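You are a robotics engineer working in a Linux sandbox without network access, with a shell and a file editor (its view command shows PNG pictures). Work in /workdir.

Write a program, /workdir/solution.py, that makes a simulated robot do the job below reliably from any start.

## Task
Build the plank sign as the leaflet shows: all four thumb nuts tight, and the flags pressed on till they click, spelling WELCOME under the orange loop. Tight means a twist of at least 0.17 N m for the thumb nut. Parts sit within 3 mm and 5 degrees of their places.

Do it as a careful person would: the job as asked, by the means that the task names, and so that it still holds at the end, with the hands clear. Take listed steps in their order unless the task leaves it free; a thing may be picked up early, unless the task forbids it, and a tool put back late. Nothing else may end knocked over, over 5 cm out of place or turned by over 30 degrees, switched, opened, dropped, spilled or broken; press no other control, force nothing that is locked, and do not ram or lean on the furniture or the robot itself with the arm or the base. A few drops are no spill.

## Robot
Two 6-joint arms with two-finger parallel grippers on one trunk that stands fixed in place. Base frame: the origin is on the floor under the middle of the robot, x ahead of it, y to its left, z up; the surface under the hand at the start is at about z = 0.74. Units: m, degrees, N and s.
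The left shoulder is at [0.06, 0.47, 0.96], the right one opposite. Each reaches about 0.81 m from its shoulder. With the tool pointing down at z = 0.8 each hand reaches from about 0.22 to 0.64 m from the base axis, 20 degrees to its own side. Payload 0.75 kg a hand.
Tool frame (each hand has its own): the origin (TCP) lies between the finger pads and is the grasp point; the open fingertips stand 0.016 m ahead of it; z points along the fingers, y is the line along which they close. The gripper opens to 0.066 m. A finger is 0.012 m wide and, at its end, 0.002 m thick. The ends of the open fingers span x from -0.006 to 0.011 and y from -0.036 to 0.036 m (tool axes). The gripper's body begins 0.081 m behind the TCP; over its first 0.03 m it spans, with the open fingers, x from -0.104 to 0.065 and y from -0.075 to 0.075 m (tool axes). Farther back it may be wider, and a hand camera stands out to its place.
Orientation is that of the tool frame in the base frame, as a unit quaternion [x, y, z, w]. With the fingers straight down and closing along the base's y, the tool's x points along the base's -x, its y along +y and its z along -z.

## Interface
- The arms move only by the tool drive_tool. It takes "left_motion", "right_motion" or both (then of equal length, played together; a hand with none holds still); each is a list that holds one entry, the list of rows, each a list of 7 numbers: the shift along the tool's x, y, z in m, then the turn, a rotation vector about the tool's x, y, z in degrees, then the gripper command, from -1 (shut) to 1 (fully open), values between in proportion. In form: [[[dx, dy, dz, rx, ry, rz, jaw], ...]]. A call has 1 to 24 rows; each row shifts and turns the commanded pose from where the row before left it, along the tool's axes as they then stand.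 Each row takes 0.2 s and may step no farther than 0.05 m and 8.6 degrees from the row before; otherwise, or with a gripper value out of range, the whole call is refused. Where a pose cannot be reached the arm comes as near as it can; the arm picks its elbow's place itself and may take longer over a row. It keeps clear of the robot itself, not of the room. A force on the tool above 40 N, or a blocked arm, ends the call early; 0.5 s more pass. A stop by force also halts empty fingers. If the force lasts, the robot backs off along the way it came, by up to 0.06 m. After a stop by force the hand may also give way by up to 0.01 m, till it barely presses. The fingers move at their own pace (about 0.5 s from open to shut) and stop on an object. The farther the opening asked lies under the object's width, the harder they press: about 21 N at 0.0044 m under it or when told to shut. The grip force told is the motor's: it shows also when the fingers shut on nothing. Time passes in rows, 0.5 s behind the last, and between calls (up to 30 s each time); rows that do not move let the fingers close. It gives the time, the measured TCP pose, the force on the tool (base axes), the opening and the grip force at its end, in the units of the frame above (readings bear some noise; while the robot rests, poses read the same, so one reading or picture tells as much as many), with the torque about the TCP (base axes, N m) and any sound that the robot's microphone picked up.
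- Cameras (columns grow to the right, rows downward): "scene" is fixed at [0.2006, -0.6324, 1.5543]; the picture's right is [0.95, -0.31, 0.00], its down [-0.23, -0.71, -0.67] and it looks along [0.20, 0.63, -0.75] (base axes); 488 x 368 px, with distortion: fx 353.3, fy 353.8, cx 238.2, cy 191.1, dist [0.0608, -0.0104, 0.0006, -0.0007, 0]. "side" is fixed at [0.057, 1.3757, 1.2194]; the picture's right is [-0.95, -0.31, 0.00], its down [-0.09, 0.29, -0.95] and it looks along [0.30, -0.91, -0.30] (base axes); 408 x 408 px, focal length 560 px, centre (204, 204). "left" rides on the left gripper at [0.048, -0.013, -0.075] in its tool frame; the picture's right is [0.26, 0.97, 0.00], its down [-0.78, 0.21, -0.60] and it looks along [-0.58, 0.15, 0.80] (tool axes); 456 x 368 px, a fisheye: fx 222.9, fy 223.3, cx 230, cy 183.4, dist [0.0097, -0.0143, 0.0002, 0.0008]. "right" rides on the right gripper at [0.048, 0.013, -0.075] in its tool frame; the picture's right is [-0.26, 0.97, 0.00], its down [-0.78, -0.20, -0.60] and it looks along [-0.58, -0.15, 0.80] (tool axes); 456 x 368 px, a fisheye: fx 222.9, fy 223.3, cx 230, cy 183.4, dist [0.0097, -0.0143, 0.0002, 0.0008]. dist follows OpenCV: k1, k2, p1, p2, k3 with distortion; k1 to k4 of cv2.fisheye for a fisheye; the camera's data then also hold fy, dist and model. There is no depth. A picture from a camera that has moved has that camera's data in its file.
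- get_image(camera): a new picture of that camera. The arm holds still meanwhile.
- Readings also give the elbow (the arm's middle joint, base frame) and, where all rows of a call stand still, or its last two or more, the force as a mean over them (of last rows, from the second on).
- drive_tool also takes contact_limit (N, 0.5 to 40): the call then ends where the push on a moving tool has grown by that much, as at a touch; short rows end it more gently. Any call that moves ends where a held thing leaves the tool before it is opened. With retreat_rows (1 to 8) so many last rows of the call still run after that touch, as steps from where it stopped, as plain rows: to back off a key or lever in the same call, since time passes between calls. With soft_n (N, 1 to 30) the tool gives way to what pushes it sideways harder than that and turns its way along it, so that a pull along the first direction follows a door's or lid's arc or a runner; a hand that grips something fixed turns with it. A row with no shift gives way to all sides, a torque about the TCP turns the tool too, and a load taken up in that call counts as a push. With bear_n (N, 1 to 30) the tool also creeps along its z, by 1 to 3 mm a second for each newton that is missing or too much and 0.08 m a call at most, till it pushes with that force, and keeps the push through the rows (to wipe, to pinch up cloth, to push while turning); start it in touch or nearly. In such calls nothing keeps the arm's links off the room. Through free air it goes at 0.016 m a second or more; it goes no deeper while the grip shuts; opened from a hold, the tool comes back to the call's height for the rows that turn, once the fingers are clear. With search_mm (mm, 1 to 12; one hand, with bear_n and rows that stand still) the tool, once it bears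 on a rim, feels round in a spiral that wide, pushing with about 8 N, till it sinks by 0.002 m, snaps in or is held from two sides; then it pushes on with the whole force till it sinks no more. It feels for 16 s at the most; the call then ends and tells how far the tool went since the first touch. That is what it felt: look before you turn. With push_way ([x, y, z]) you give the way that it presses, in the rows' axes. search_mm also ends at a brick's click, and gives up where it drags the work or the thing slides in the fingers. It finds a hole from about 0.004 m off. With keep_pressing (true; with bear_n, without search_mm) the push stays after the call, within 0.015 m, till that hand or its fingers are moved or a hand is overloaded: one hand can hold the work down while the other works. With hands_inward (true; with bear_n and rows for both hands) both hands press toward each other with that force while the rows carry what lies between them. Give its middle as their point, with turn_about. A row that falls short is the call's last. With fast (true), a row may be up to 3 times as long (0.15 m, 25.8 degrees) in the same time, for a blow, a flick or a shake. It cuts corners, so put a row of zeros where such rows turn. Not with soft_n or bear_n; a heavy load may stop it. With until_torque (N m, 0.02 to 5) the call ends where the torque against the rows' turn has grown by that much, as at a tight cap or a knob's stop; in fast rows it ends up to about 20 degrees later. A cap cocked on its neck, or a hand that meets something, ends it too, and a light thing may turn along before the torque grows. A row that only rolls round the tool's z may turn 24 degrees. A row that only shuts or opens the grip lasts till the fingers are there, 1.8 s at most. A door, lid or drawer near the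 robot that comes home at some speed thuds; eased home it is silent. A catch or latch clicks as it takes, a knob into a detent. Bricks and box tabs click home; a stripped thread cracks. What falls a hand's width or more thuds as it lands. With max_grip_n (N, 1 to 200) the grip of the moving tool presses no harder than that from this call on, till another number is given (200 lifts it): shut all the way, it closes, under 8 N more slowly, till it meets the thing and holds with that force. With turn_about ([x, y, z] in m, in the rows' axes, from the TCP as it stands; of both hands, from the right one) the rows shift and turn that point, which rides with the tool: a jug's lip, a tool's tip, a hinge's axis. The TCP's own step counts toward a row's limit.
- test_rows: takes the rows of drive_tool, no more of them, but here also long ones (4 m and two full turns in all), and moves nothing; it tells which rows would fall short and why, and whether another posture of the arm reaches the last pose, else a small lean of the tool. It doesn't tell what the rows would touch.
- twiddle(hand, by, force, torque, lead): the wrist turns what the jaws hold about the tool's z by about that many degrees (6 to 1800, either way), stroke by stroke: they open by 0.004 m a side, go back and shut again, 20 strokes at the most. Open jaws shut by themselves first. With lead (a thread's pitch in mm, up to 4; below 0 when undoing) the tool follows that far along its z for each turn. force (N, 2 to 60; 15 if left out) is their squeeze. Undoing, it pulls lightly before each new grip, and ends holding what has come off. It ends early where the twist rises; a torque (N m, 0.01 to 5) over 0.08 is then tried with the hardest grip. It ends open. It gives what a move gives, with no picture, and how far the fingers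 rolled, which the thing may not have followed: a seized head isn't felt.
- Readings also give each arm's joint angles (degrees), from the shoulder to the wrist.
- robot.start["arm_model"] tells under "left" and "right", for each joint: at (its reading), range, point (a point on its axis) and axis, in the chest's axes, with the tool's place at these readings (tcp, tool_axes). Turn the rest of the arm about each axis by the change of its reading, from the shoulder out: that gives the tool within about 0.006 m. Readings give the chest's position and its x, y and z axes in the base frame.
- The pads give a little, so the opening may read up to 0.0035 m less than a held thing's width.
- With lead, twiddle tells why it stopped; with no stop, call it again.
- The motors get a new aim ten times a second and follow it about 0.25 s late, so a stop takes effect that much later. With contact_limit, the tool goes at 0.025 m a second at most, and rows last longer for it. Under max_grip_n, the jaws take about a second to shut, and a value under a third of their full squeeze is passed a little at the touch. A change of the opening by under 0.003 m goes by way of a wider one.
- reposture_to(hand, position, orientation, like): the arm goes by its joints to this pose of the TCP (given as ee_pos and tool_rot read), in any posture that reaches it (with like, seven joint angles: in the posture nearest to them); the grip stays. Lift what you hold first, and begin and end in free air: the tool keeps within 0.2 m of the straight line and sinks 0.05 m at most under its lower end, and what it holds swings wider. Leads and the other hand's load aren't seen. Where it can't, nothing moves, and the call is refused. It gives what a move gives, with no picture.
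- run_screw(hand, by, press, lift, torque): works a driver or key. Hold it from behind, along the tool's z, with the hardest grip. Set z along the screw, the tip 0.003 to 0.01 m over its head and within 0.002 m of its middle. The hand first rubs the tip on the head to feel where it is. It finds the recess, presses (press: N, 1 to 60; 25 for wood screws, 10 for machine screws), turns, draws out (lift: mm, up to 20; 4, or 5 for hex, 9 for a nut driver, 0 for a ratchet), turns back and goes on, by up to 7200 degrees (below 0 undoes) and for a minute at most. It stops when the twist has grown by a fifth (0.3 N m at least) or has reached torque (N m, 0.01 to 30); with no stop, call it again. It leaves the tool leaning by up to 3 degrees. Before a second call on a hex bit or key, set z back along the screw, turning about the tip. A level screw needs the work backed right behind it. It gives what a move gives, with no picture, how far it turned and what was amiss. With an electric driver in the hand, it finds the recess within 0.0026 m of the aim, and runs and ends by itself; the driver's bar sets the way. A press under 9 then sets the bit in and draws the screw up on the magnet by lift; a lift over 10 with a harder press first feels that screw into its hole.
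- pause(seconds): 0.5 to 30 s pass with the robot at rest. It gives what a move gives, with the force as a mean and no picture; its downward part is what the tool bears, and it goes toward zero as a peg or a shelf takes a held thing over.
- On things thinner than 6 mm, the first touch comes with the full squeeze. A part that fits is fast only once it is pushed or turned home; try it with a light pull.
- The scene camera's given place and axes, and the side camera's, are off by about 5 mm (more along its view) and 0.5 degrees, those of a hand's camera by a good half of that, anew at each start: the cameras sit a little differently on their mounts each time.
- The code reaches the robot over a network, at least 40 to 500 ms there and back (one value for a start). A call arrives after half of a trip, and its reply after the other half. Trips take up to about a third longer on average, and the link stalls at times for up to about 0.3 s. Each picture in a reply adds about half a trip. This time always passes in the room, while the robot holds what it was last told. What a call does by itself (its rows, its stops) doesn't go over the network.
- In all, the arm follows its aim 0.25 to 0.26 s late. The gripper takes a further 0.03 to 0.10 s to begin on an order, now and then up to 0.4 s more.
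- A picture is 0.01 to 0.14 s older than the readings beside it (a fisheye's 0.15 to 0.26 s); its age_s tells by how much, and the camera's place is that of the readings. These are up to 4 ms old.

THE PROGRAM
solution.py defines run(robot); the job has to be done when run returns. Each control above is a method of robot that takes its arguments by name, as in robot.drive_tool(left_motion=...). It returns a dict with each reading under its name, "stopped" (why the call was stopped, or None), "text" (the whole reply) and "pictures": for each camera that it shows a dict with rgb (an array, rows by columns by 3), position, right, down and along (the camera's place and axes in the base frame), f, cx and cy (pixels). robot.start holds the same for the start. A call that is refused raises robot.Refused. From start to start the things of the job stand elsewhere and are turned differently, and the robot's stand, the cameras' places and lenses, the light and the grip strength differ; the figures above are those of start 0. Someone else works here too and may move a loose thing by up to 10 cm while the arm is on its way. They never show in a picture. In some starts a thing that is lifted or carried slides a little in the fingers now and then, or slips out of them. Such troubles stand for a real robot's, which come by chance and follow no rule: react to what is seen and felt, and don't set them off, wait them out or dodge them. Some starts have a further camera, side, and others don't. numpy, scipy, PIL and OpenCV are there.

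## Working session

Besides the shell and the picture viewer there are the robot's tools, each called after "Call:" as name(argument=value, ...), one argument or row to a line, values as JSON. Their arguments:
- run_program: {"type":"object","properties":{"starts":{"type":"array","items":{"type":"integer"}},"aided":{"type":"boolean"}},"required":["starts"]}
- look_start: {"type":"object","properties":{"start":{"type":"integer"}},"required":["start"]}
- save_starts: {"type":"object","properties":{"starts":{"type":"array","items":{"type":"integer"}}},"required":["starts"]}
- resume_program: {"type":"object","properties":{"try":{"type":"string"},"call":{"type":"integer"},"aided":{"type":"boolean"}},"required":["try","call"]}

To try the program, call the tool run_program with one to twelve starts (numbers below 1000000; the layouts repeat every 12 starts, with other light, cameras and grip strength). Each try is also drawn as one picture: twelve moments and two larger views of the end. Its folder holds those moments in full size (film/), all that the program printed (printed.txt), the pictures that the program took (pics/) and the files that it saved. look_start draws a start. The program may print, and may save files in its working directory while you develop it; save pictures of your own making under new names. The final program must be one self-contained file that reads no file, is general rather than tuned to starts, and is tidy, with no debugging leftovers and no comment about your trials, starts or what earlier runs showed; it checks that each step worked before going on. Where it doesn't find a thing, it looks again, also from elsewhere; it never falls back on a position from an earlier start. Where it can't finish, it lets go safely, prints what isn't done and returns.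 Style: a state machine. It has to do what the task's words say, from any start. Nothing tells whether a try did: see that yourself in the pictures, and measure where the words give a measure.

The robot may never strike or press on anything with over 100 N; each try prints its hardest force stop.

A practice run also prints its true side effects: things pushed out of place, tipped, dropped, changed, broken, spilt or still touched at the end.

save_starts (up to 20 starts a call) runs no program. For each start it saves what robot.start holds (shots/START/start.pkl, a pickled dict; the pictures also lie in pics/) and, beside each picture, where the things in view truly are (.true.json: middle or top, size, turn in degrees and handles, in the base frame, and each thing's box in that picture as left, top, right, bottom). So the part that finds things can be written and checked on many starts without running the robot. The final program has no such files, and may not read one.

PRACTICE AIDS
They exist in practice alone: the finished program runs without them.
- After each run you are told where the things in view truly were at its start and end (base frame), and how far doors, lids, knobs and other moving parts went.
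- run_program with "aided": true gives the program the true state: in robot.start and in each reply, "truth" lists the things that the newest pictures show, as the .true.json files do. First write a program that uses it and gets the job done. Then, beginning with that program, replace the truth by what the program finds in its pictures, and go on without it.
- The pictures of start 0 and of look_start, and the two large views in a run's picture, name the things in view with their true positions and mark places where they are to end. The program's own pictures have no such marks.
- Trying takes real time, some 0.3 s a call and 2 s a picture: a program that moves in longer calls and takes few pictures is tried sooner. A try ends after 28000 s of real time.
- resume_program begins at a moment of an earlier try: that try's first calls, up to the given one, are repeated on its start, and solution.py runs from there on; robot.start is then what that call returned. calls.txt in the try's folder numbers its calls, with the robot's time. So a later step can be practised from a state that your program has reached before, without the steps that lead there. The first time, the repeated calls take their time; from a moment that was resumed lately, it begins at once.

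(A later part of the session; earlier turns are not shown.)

View /workdir/v/a.png

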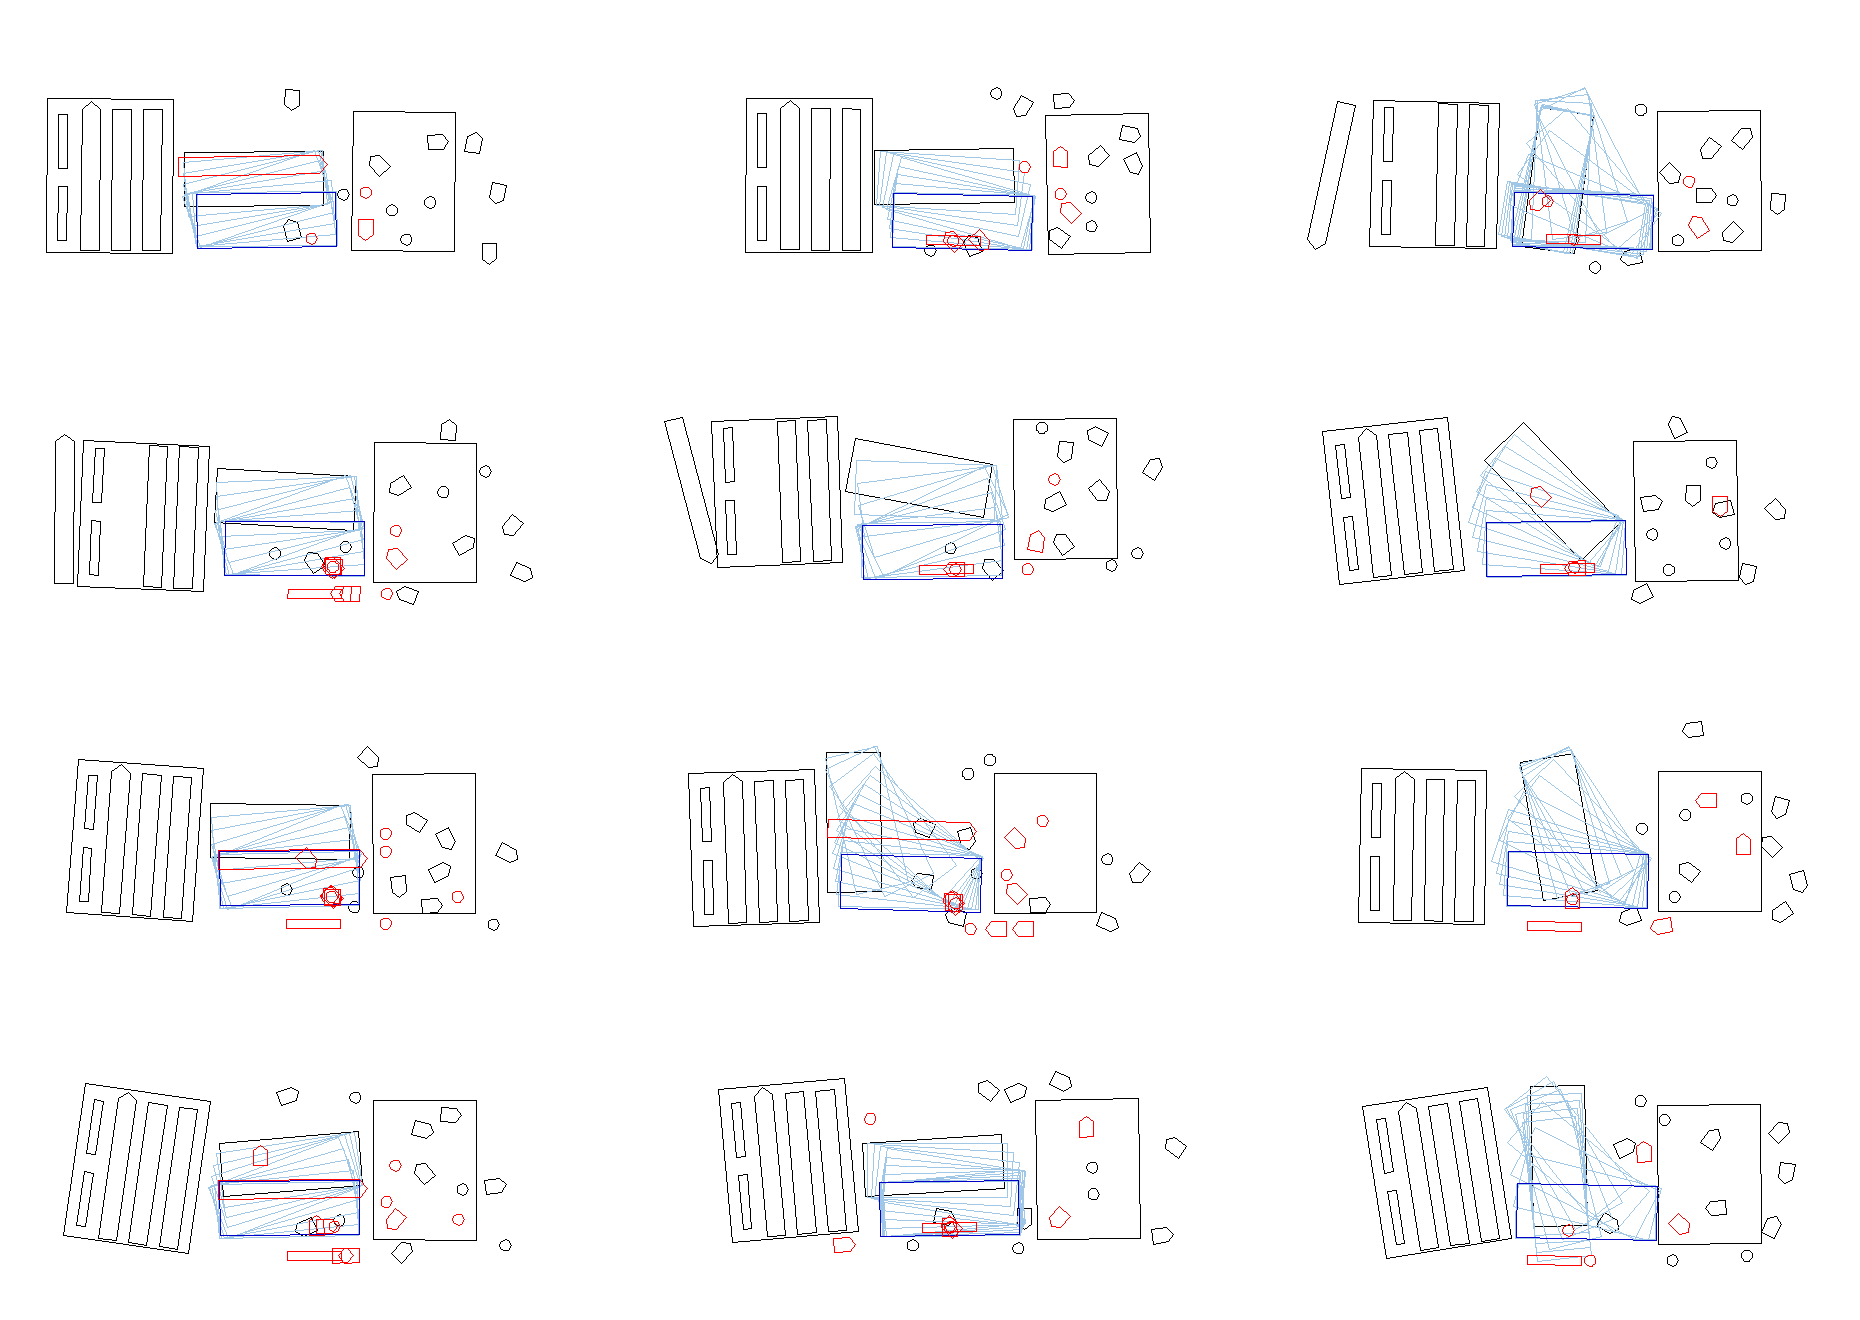

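```bash
cd /workdir && ls && wc -l src/* && cat build.sh && cat src/head.txt src/kin.py src/shapes.py
```

```text
__pycache__
build.sh
cal1.py
cal2.py
cal3.py
cal4.py
cal5.py
dev.py
fing.py
geo1.py
geo2.py
geo3.py
geo4.py
geo5.py
j1.py
j2.py
lay.py
mock.py
mont.py
old
pics
rect.py
runs
shots
solution.py
src
start0
t1.py
t2.py
t3.py
t4.py
t5.py
t6.py
t7.py
v
w1.py
w2.py
w3.py
w4.py
w5.py
w6.py
w7.py
  266 src/arm.py
   92 src/calib.py
   85 src/cam.py
   95 src/drag.py
  123 src/find.py
  306 src/fit.py
    6 src/head.txt
  430 src/job.py
  107 src/kin.py
  171 src/plan.py
  118 src/scene.py
   56 src/shapes.py
 1855 total
#!/bin/bash
# ./build.sh [harness]: joins the sources into solution.py
cd /workdir; python3 - "$@" <<'PY'
import sys
parts=[open(f'src/{f}.py').read() for f in 'kin shapes cam fit arm calib find scene plan drag job'.split()]
imports=['from collections import namedtuple','','import cv2','import numpy as np','from scipy.optimize import linear_sum_assignment','from scipy.spatial.transform import Rotation as Rot']
body=['\n'.join(l for l in p.split('\n') if not l.startswith(('import ','from '))).strip('\n') for p in parts]
head=open('src/head.txt').read()
text=head+'\n'.join(imports)+'\n\n'+'\n\n\n'.join(body)+'\n'
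for f in sys.argv[1:]: text+='\n\n'+open(f'src/{f}.py').read()
open('solution.py','w').write(text)
PY
python3 -m py_compile solution.py
"""Builds the plank sign: three planks, two straps, four thumb nuts and the flags that spell WELCOME.

The hands' cameras survey the table, which also calibrates the arms. The board is drawn to where both hands reach it.
Each part is then taken up, handed on by way of a free spot if need be, and worked onto its posts under the camera.
Lengths are in metres and angles in radians, but spreads and leeways are written in millimetres and degrees.
"""
import numpy as np
from scipy.spatial.transform import Rotation as Rot

MM, DEG = 0.001, np.pi / 180
UNITS = np.array([MM] * 3 + [DEG] * 3)
UP = np.array([0.0, 0.0, 1.0])


def unit(v):
    return np.asarray(v, float) / (np.linalg.norm(v) + 1e-12)


def rotation(vector):
    return Rot.from_rotvec(vector).as_matrix()


def rotvec(matrix):
    return Rot.from_matrix(matrix).as_rotvec()


def pose(R=None, p=(0, 0, 0)):
    T = np.eye(4)
    T[:3, 3] = p
    if R is not None:
        T[:3, :3] = R
    return T


def inv(T):
    return pose(T[:3, :3].T, -T[:3, :3].T @ T[:3, 3])


def apply(T, points):
    return np.asarray(points, float) @ T[:3, :3].T + T[:3, 3]


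def flat(x, y, z, yaw=0.0):
    return pose(rotation(UP * np.radians(yaw)), (x, y, z))


def wrapped(angle):
    return (angle + np.pi) % (2 * np.pi) - np.pi


def heading(T):
    """The turn of a frame about the vertical, taken from its y axis."""
    return np.arctan2(-T[..., 0, 1], T[..., 1, 1])


def shifted(T, twist):
    return pose(rotation(twist[3:]) @ T[:3, :3], T[:3, 3] + twist[:3])


def difference(T, base):
    return np.r_[T[:3, 3] - base[:3, 3], rotvec(T[:3, :3] @ base[:3, :3].T)]


def lift(xy, z=0.0):
    xy = np.asarray(xy, float)
    return np.concatenate([xy, np.broadcast_to(z, xy.shape[:-1])[..., None]], -1)


def raised(T, by):
    return pose(None, UP * by) @ T


def level(T, z=None):
    return flat(T[0, 3], T[1, 3], T[2, 3] if z is None else z, heading(T) / DEG)


def down(p, yaw=0.0, pitch=0.0, roll=0.0):
    R = Rot.from_euler('ZYX', [yaw, -pitch, roll], degrees=True).as_matrix()
    return pose(R @ np.diag([-1.0, 1.0, -1.0]), p)


class Chain:
    """Forward and inverse kinematics of one arm, from the robot's own model."""

    def __init__(self, model, chest):
        used = [i for i, (low, high) in enumerate(model['range']) if high > low]
        self.used = used
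        self.at = np.radians(np.array(model['at'])[used])
        self.range = np.radians(np.array(model['range'])[used])
        self.point = np.array(model['point'])[used] + chest
        self.axis = np.array([unit(model['axis'][i]) for i in used])
        self.home = pose(Rot.from_matrix(np.array(model['tool_axes']).T).as_matrix(), np.array(model['tcp']) + chest)

    def forward(self, q):
        T, points, axes = np.eye(4), [], []
        for R, point, axis in zip(rotation(self.axis * (q - self.at)[:, None]), self.point, self.axis):
            points.append(apply(T, point))
            axes.append(T[:3, :3] @ axis)
            T = T @ pose(R, point - R @ point)
        T = T @ self.home
        axes = np.array(axes)
        return T, np.vstack([np.cross(axes, T[:3, 3] - np.array(points)).T, axes.T])

    def inverse(self, T, q):
        q = q.copy()
        for _ in range(40):
            now, J = self.forward(q)
            e = np.r_[T[:3, 3] - now[:3, 3], rotvec(T[:3, :3] @ now[:3, :3].T)]
            if np.abs(e).max() < 1e-6:
                return q
            step = np.linalg.solve(J.T @ J + 1e-6 * np.eye(6), J.T @ e)
            q += step * min(1.0, 0.4 / np.abs(step).max())
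        return None
TABLE = 0.740
END, ROW, PEG_PITCH = 144 * MM, 42 * MM, 36.6 * MM
HOLE, POST = 3.5 * MM, 3.0 * MM
STUD_HEIGHT, DOWEL_HEIGHT, PEG_HEIGHT = 22 * MM, 13 * MM, 7.5 * MM


def box(length, width):
    return np.array([[-1, -1], [1, -1], [1, 1], [-1, 1]]) * [length / 2, width / 2] * MM


def ring(radius, count):
    turn = np.arange(count) * 2 * np.pi / count
    return radius * np.c_[np.cos(turn), np.sin(turn)]


class Shape:
    """A convex prism whose top face is z = 0, with holes in it and posts (x, y, height, tip radius) on it."""

    def __init__(self, outline, height, holes=(), posts=(), hole_radius=HOLE):
        self.outline, self.height = np.array(outline, float), height
        self.holes, self.posts, self.hole_radius = holes, posts, hole_radius
        self.sides = np.roll(self.outline, -1, 0) - self.outline
        self.lengths = np.linalg.norm(self.sides, axis=1)
        self.normals = np.c_[self.sides[:, 1], -self.sides[:, 0]] / self.lengths[:, None]
        self.offsets = (self.normals * self.outline).sum(1)
        self.radius = np.linalg.norm(self.outline, axis=1).max()

    def distance(self, points):
        return (np.asarray(points)[..., :2] @ self.normals.T - self.offsets).max(-1)

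    def hides(self, eye, points, margin):
        normals = np.vstack([np.c_[self.normals, np.zeros(len(self.normals))], UP, -UP])
        room = np.r_[self.offsets + margin, -0.7 * MM, self.height] - normals @ eye
        rate = (points - eye) @ normals.T
        t = room / np.where(np.abs(rate) < 1e-12, 1e-12, rate)
        return np.where(rate < 0, t, 0).max(1) < np.where(rate >= 0, t, 1).min(1).clip(max=1)


STUDS = [(x, y) for x in (-END, END) for y in (-ROW, ROW)]
PLANK_HOLES = [(-END, 0), (END, 0)]
BOARD = Shape(box(310, 120), 14 * MM, posts=[(x, y, STUD_HEIGHT, 2.5 * MM) for x, y in STUDS]
              + [(x, 0, DOWEL_HEIGHT, 2 * MM) for x in (-END, END)])
PLANK = Shape(box(314, 41), 8 * MM, PLANK_HOLES)
ARROW = Shape(np.array([[-157, -20.5], [157, -20.5], [174, 0], [157, 20.5], [-157, 20.5]]) * MM, 8 * MM, PLANK_HOLES,
              [(k * PEG_PITCH, 0, PEG_HEIGHT, 1.5 * MM) for k in range(-3, 4)])
STRAP = Shape(box(120, 20), 5 * MM, [(-ROW, 0), (0, 0), (ROW, 0)])
NUT = Shape(ring(12.4 * MM, 16), 13 * MM, [(0, 0)], hole_radius=2.8 * MM)
FLAG = Shape(np.array([[-16, 20], [-16, -14], [0, -26], [16, -14], [16, 20]]) * MM, 12 * MM)
TRAY = Shape(box(310, 228), 4 * MM)

SHAPES = {'purple plank': PLANK, 'black plank': ARROW, 'green plank': PLANK, 'strap': STRAP, 'nut': NUT,
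          **dict.fromkeys('WELCOM', FLAG)}
LEAFLET = ([(name, flat(0, y, 8 * MM)) for name, y in (('purple plank', ROW), ('black plank', 0), ('green plank', -ROW))]
           + [('strap', flat(x, 0, 13 * MM, 90)) for x in (-END, END)]
           + [('nut', flat(x, y, 26 * MM)) for x, y in STUDS]
           + [(letter, flat((k - 3) * PEG_PITCH, 0, 20 * MM)) for k, letter in enumerate('WELCOME')])
```

```bash
cd /workdir && cat src/cam.py src/fit.py
```

```text
import cv2

LENS_FIELD = 1.02
FINGER_HULLS = [np.array(hull) * MM for hull in (
    [(9.5, 0, 15), (-2, 0, 15), (9.5, 2, 15), (-2, 2, 15), (20.5, 5.6, -40), (20, 23.5, -40), (-20, 6.7, -57),
     (-20, 25, -57)],
    [(x, y, z) for y in (6, 27) for x, z in ((19, -38), (26, -44), (27.5, -52), (21, -62), (21, -70), (-22, -70),
                                             (-22, -55))])]


class View:
    """One picture with its lens; points are given in the camera's own frame."""

    def __init__(self, picture, arm=None):
        axes = np.array([picture['right'], picture['down'], picture['along']], float).T
        self.T = pose(Rot.from_matrix(axes).as_matrix(), picture['position'])
        self.f = np.array([picture['f'], picture.get('fy', picture['f'])])
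        self.c = np.array([picture['cx'], picture['cy']])
        self.dist = np.array(picture.get('dist', np.zeros(5)), float)
        self.fisheye = picture.get('model') == 'fisheye'
        self.rgb = np.asarray(picture['rgb'], np.float32)
        self.arm, self.tool, self.mount = arm, self.T, np.eye(4)
        self.clear = np.zeros(self.rgb.shape[:2], np.float32)
        self.clear[3:-3, 3:-3] = 1
        self.reckoned, self.lever = self.T, np.eye(6)
        self.spread = np.array([0.02 * MM] * 3 + [0.01 * DEG] * 3)
        if arm is not None:
            self.joints, self.width = arm.exact_joints(self.T @ inv(arm.nominal_mount), arm.joints), arm.width
            self.reckon()
            self.mask_fingers(arm.width)
        self.correct(np.zeros(6))
        light = np.sqrt(self.rgb + 10)
        rough = np.linalg.norm(light - cv2.blur(light, (5, 5)), axis=2)
        self.grain = 0.03 + 0.7 * float(np.median(rough[self.clear > 0]))

    def reckon(self):
        self.mount = self.arm.mount
        self.reckoned, self.lever = self.arm.forward(self.joints)
        self.correct(np.zeros(6))

    def correct(self, twist):
        self.tool = shifted(self.reckoned, twist)
        self.T = self.tool @ self.mount

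    def mask_fingers(self, width):
        rows, columns = np.indices(self.clear.shape)
        self.clear[np.hypot(columns - self.c[0], rows - self.c[1]) > LENS_FIELD * self.f[0]] = 0
        for side in (-1, 1):
            for hull in FINGER_HULLS:
                corners = apply(inv(self.mount), (hull + [0, width / 2, 0]) * [1, side, 1])
                share = np.linspace(0, 1, 7)[:, None, None, None]
                lines = self.project((corners[:, None] * share + corners * (1 - share)).reshape(-1, 3))
                outline = cv2.convexHull(np.round(lines).astype(np.int32))
                cv2.fillConvexPoly(self.clear, outline, 0)
                cv2.polylines(self.clear, [outline], True, 0, 9)

    def project(self, X):
        r = np.hypot(X[..., 0], X[..., 1]) + 1e-12
        k = self.dist
        if self.fisheye:
            t = np.arctan2(r, X[..., 2])
            q = t * t
            s = t * (1 + q * (k[0] + q * (k[1] + q * (k[2] + q * k[3])))) / r
        else:
            s = 1 / np.maximum(X[..., 2], 1e-3)
            q = np.minimum((r * s) ** 2, 3.0)
            s = s * (1 + q * (k[0] + q * k[1]))
        return self.c + self.f * X[..., :2] * s[..., None]

    def rays(self, pixels):
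        m = (np.asarray(pixels, float) - self.c) / self.f
        d = np.linalg.norm(m, axis=-1) + 1e-12
        k, t = self.dist, d.copy()
        for _ in range(8):
            q = t * t
            t = d / (1 + q * (k[0] + q * (k[1] + (q * (k[2] + q * k[3]) if self.fisheye else 0))))
        t = t if self.fisheye else np.arctan(t)
        return np.concatenate([m * (np.sin(t) / d)[..., None], np.cos(t)[..., None]], -1)


def sample(image, pixels, how=cv2.INTER_LINEAR):
    pixels = np.asarray(pixels, np.float32)
    grid = pixels.reshape(-1, pixels.shape[-2], 2) if pixels.ndim > 2 else pixels[:, None]
    out = cv2.remap(image, grid, None, how, borderMode=cv2.BORDER_CONSTANT)
    return out.reshape(pixels.shape[:-1] + image.shape[2:])
OUTLINE, FOOT, CREASE, IN_HOLE, ON_POST = range(5)


def tint(rgb):
    """Colour apart from brightness: red against green, and blue against green."""
    light = np.log(np.maximum(rgb, 0) + 10)
    return np.stack([light[..., 0] - light[..., 1], light[..., 2] - light[..., 1]], -1)


def edge_points(shape, eye, focal, holes=True):
    """Points on the edges that are seen from the eye: place, tangent, a point just inside, kind, blur in pixels."""
    rows = []

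    def add(P, tangent, inward, kind, doubt=0.0):
        rows.append(np.c_[P, np.broadcast_to(tangent, P.shape), P + 0.2 * MM * inward, np.full(len(P), kind),
                          np.broadcast_to(doubt, len(P))])

    def pixels(P, step, tangent):
        ray = P - eye
        across = np.cross(ray, tangent)
        return focal * np.abs(across @ step) / np.linalg.norm(across, axis=1) / np.linalg.norm(ray, axis=1)

    for a, side, length, normal in zip(shape.outline, shape.sides, shape.lengths, lift(shape.normals)):
        count = max(1, int(length / (3 * MM)))
        P = lift(a + side * ((np.arange(count) + 0.5) / count)[:, None])
        tangent = lift(side / length)
        if (eye - P[0]) @ normal < 0:
            add(P, tangent, -normal, OUTLINE)
            continue
        wall = pixels(P, UP * shape.height, tangent)
        wide = wall > 3.5
        add(P[wide], tangent, -normal, CREASE)
        add(P[wide] - UP * shape.height, tangent, UP, FOOT, 0.3)
        add(P[~wide] - UP * shape.height * 0.6, tangent, -normal, OUTLINE, wall[~wide] * 0.6)
    around = lift(ring(1.0, 12))
    for centre in shape.holes if holes else ():
        add(lift(centre) + around * shape.hole_radius, np.cross(UP, around), around, IN_HOLE)
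    for x, y, height, tip in shape.posts:
        levels, radii = np.array([0, height - 2 * (POST - tip), height]), np.array([POST, POST, tip])
        ray = unit([x, y, height / 2] - eye)
        side = unit(np.cross(UP, ray))
        normals = np.delete(ring(1.0, 12), (0, 6), 0) @ [side, np.cross(ray, side)]
        span = np.linalg.norm(normals[:, :2], axis=1, keepdims=True)
        outermost = (levels * normals[:, 2:] + radii * span).argmax(1)
        add(lift([x, y] + radii[outermost, None] * normals[:, :2] / span, levels[outermost]), np.cross(ray, normals),
            -normals, ON_POST, 0.3)
        shank = np.arange(1 * MM, levels[1], 1.5 * MM / np.hypot(*ray[:2]))
        for outward in (side, -side):
            add(lift(np.tile([x, y], (len(shank), 1)), shank) + outward * POST, np.cross(ray, side), -outward, ON_POST)
    rows = np.vstack(rows)
    return rows[:, :3], rows[:, 3:6], rows[:, 6:9], rows[:, 9].astype(int), rows[:, 10]


def find_edges(view, X, tangents, inner, reach, masked=True):
    """Looks across each expected edge; gives its strongest steps with the colours on both sides."""
    at = view.project(X)
    along = view.project(X + 0.2 * MM * tangents) - at
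    spacing = np.linalg.norm(along, axis=1) * 15
    along /= np.linalg.norm(along, axis=1)[:, None] + 1e-12
    normal = np.c_[along[:, 1], -along[:, 0]]
    normal *= np.where(((view.project(inner) - at) * normal).sum(1) > 0, -1, 1)[:, None]
    steps = np.arange(-reach - 2.5, reach + 2.6, 0.5)
    line = at[:, None] + steps[:, None] * normal[:, None]
    colour = sum(sample(view.rgb, line + k * along[:, None], cv2.INTER_CUBIC) for k in (-1.2, 0, 1.2)) / 3
    clear = (sample(view.clear, line)[:, 5:-5] > 0.99) | (not masked)
    light = np.sqrt(np.maximum(colour, 0) + 10)
    strength = np.linalg.norm(light[:, 7:-3] - light[:, 3:-7], axis=2)
    soft = np.minimum(np.linalg.norm(light[:, 10:] - light[:, 7:-3], axis=2),
                      np.linalg.norm(light[:, 3:-7] - light[:, :-10], axis=2))
    peak = np.zeros_like(clear)
    peak[:, 1:-1] = (strength[:, 1:-1] > strength[:, :-2]) & (strength[:, 1:-1] >= strength[:, 2:])
    sharp = np.maximum(strength - 0.8 * soft, 0) * (peak & clear)
    best = np.argsort(-sharp, 1)[:, :max(4, reach // 4)].clip(1, strength.shape[1] - 2)
    row = np.arange(len(X))[:, None]
    a, b, c = (strength[row, best + k] for k in (-1, 0, 1))
    offset = steps[5:-5][best] + 0.25 * np.clip((a - c) / (a - 2 * b + c - 1e-9), -2, 2)
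    return dict(at=at, normal=normal, offset=offset, strength=sharp[row, best], spacing=spacing,
                inside=colour[row, best + 1], outside=colour[row, best + 9])


class Edges:
    """The edges of one thing in one picture."""

    def __init__(self, view, thing, others, reach):
        self.view, self.thing, self.count = view, thing, 0
        frame = inv(view.T) @ thing.seen_in(view)
        eye = inv(frame)[:3, 3]
        if eye[2] < 0.01:
            return
        P, tangent, inner, kind, doubt = edge_points(thing.shape, eye, view.f[0], not thing.mounted)
        X = apply(frame, P)
        keep = (X[:, 2] > 0.02) & (sample(view.clear, view.project(X)) > 0.99)
        for other in others:
            if other is not thing and keep.any() and not (other.name == 'hand' and other.parent is view.arm):
                into = inv(other.seen_in(view)) @ view.T
                keep &= ~other.shape.hides(into[:3, 3], apply(into, X), 1.5 * MM)
        self.count = int(keep.sum())
        if not self.count:
            return
        self.P, self.kind, self.doubt = P[keep], kind[keep], doubt[keep]
        found = find_edges(view, X[keep], tangent[keep] @ frame[:3, :3].T, apply(frame, inner[keep]), reach)
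        self.normal = found['normal']
        self.place = (found['at'] * self.normal).sum(1)[:, None] + found['offset']
        self.share = np.where(self.kind < IN_HOLE, np.minimum(1, found['spacing'] / 4), 0.7)
        self.merit = self.judge(found, frame)
        self.noise = view.grain / (found['strength'] + 1e-3)

    def judge(self, found, frame):
        view, thing = self.view, self.thing
        inside, outside = tint(found['inside']), tint(found['outside'])
        merit = np.minimum(found['strength'] / (3 * view.grain), 1) ** 2 * np.sqrt(found['strength'])
        face = view.project(apply(frame, self.P[self.kind <= CREASE] * [0.8, 0.6, 0]))
        face = face[sample(view.clear, face) > 0.99] if len(face) else face
        brighter = found['inside'].sum(2) > found['outside'].sum(2)
        if thing.shape is BOARD:
            greyer = (inside - outside) @ [-0.6, 0.8]
            gates = [1, 1.05 - brighter, 0.05 + brighter, 1, np.clip(0.3 + greyer * 6, 0.05, 1)]
            return merit * np.choose(self.kind[:, None], gates)
        if len(face) > 3:
            own = np.median(tint(sample(view.rgb, face)), axis=0)
            spread = 0.12 + 0.3 * np.linalg.norm(own)
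            like_in, like_out = (np.exp(-0.5 * ((side - own) ** 2).sum(2) / spread ** 2) for side in (inside, outside))
            outline = 0.03 + like_in * (1.05 - like_out)
            brass = np.clip((inside - outside) @ [3, -5], 0, 1)
            gates = [outline, outline, 0.03 + 0.5 * like_in * like_out, like_in * brighter, like_out * brass]
            merit = merit * np.choose(self.kind[:, None], gates)
        return merit

    def misses(self):
        """Distances in pixels to the edges found, how they change with a shift, and the points in the base frame."""
        view = self.view
        world = apply(self.thing.seen_in(view), self.P)
        X = apply(inv(view.T), world)
        at = (view.project(X) * self.normal).sum(1)
        slope = np.stack([(view.project(X + 1e-5 * axis) * self.normal).sum(1) - at for axis in view.T[:3, :3]], 1)
        return at[:, None] - self.place, slope / 1e-5, world

    def equations(self, slack):
        """The same for the best edge at each point, weighted by the trust in it."""
        miss, slope, world = self.misses()
        variance = 0.16 + self.doubt[:, None] ** 2 + np.minimum(self.noise, 3) ** 2
        near = 1 / (1 + miss ** 2 / (slack ** 2 + 2 * variance))
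        vote = self.merit * near ** 2
        row, best = np.arange(len(miss)), vote.argmax(1)
        trust = vote[row, best] / (vote.sum(1) + 0.02) * near[row, best] ** 2
        self.miss = miss[row, best]
        self.hit = (np.abs(self.miss) < 1.2 + self.doubt) & (self.merit[row, best] > 0.08)
        weight = np.sqrt(self.share * trust / (variance[row, best] + 0.1 * slack ** 2))
        return self.miss * weight, slope * weight[:, None], world


def jump(view, things, others, reach=32):
    """Moves the first thing, which bears the rest, by the level shift and turn that most edges vote for."""
    root = things[0]
    groups = [group for group in (Edges(view, thing, others, reach) for thing in things) if group.count]
    if not groups:
        return
    miss, slope, world = (np.concatenate(column) for column in zip(*(group.misses() for group in groups)))
    merit = np.concatenate([np.minimum(group.merit, 1) * group.share[:, None] for group in groups])
    steps = np.arange(-reach, reach + 1)
    votes = (merit[..., None] * np.exp(-0.5 * ((miss[..., None] + steps) / 1.8) ** 2)).max(1)
    votes[:, [0, -1]] = 0
    frame = root.base_in(view)[:3, :3]
    lever = np.c_[slope @ frame[:, :2], np.cross(world - root.seen_in(view)[:3, 3], slope) @ frame[:, 2]]
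    spread, fine = root.spread[[0, 1, 5]], np.array([1, 1, 1.6 / root.shape.radius]) * MM
    counts = (2.5 * spread / fine).astype(int)
    trials = (np.indices(2 * counts + 1).reshape(3, -1).T - counts) * fine
    score = np.zeros(len(trials))
    for row, change in zip(votes, lever):
        score += row.take((trials @ change + reach + 0.5).astype(int), mode='clip')
    x, y, yaw = trials[(score * (1 - 0.01 * ((trials / spread) ** 2).sum(1))).argmax()]
    root.local = shifted(root.local, np.array([x, y, 0, 0, 0, yaw]))


def adjust(views, things, reaches, others=(), shared=None):
    """Moves the things, and a little the cameras, till the modelled edges lie on those in the pictures.

    shared maps an arm to the spread of the unknowns that all of its pictures have in common (see View.lever).
    """
    shared = shared or {}
    slots, size = {}, 0
    for key, width in [(t, 6) for t in things] + [(v, 6) for v in views] + [(a, len(s)) for a, s in shared.items()]:
        slots[key] = slice(size, size + width)
        size += width
    common = {arm: np.zeros(len(spread)) for arm, spread in shared.items()}
    own = {view: np.zeros(6) for view in views}
    for view in views:
        view.correct(np.zeros(6))
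    for reach in reaches:
        groups = [Edges(view, thing, list(things) + list(others), reach) for view in views for thing in things]
        groups = [group for group in groups if group.count]
        for slack in np.geomspace(0.7 * reach, max(0.2 * reach, 0.5), 4):
            H, g = np.zeros((size, size)), np.zeros(size)

            def add(where, J, r):
                H[np.ix_(where, where)] += J.T @ J
                g[where] += J.T @ r

            index = np.arange(size)
            for thing in things:
                add(index[slots[thing]], *thing.expectation())
            for view in views:
                add(index[slots[view]], np.diag(1 / view.spread), own[view] / view.spread)
            for arm, spread in shared.items():
                add(index[slots[arm]], np.diag(1 / spread), common[arm] / spread)
            for group in groups:
                r, slope, world = group.equations(slack)
                view, thing, blocks = group.view, group.thing, []
                while thing in slots:
                    frame = thing.base_in(view)[:3, :3]
                    arm = world - thing.seen_in(view)[:3, 3]
                    blocks.append((thing, np.c_[slope @ frame, np.cross(arm, slope) @ frame]))
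                    thing = thing.parent
                if view.arm is None or thing is not view.arm:
                    J = -np.c_[slope, np.cross(world - view.tool[:3, 3], slope)]
                    blocks += [(view, J)] + ([(view.arm, J @ view.lever)] if view.arm in shared else [])
                add(np.concatenate([index[slots[key]] for key, _ in blocks]), np.hstack([J for _, J in blocks]), r)
            step = -np.linalg.solve(H, g)
            for thing in things:
                thing.local = shifted(thing.local, step[slots[thing]])
            for arm in shared:
                common[arm] += step[slots[arm]]
            for view in views:
                own[view] += step[slots[view]]
                view.correct(own[view] + (view.lever @ common[view.arm] if view.arm in shared else 0))
    covariance = np.linalg.inv(H)
    for thing in things:
        mine = [group for group in groups if group.thing is thing]
        thing.support = sum(group.share.sum() for group in mine)
        thing.match = sum((group.share * group.hit).sum() for group in mine) / max(thing.support, 1e-6)
        thing.error = np.sqrt(np.diag(covariance)[slots[thing]])
    for view in views:
        view.groups = [group for group in groups if group.view is view]
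        view.error = np.sqrt(np.diag(covariance)[slots[view]])
    return common


class Thing:
    """Something on the table. Its pose is kept in the frame of its parent: the table (None), the board or a hand."""

    def __init__(self, name, shape, local, parent=None):
        self.name, self.shape, self.parent, self.mounted = name, shape, parent, False
        self.score = self.support = self.match = 0.0
        self.lay(local)

    def base_in(self, view):
        return np.eye(4) if self.parent is None else self.parent.seen_in(view)

    def seen_in(self, view):
        return self.base_in(view) @ self.local

    @property
    def T(self):
        return self.seen_in(None)

    def distance(self, places):
        """How far places lie outside its outline, seen from above."""
        T = self.T
        return self.shape.distance(apply(inv(T), lift(np.asarray(places)[..., :2], T[2, 3])))

    def lay(self, local):
        """Gives it a pose, and takes the height and slant of that pose as those at which it rests."""
        self.local, self.rest = local, inv(level(local, 0)) @ local

    def expect(self, local, spread):
        self.local, self.expected, self.spread = local, local, np.array(spread) * UNITS

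    def expect_resting(self, spread):
        self.expect(level(self.local, 0) @ self.rest, spread)

    def expectation(self):
        return np.diag(1 / self.spread), difference(self.local, self.expected) / self.spread


FINGER_EDGES = np.array([[(9.34, 2.67, 15), (16.33, 15.58, -18)], [(8, 0, 16.12), (-2.5, 0, 15.16)],
                         [(-0.5, 0, 15), (-11.74, 3.02, -17)]]) * MM


def mount_shift(views):
    """How far a hand's camera sits from its given place, from the outlines of the open fingers in its pictures."""
    share = np.linspace(0.15, 0.85, 10)[:, None, None]
    ends = FINGER_EDGES + [0, views[0].width / 2, 0]
    points = (ends[:, 0] * (1 - share) + ends[:, 1] * share).reshape(-1, 3)
    tangents = np.tile([unit(b - a) for a, b in ends], (len(share), 1))
    inner = points + 0.005 * ([3 * MM, 4 * MM + views[0].width / 2, 0] - points)
    points, tangents, inner = (np.vstack([a, a * [1, -1, 1]]) for a in (points, tangents, inner))
    mount, shift = views[0].arm.nominal_mount, np.zeros(3)
    for reach in (22, 14, 8, 4, 3):
        frame = inv(pose(None, shift) @ mount)
        X, slopes, misses = apply(frame, points), [], []
        for view in views:
            found = find_edges(view, X, tangents @ frame[:3, :3].T, apply(frame, inner), reach, masked=False)
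            dark = found['inside'].sum(2)
            merit = found['strength'] * (found['inside'].max(2) < 80) * (found['outside'].sum(2) > 2 * dark)
            row, best = np.arange(len(X)), merit.argmax(1)
            slope = np.stack([((view.project(X - 1e-5 * axis) - found['at']) * found['normal']).sum(1) / 1e-5
                              for axis in frame[:3, :3].T], 1)
            good = merit[row, best] > 1
            slopes.append(slope[good])
            misses.append(found['offset'][row, best][good])
        slope, miss, step = np.vstack(slopes), np.concatenate(misses), np.zeros(3)
        for slack in np.geomspace(reach, 0.5, 6):
            weighted = slope / (1 + ((miss - slope @ step) / slack) ** 2)[:, None] ** 2
            step = np.linalg.solve(weighted.T @ slope + np.eye(3) * 1e5, weighted.T @ miss)
        shift += step
    return shift
```

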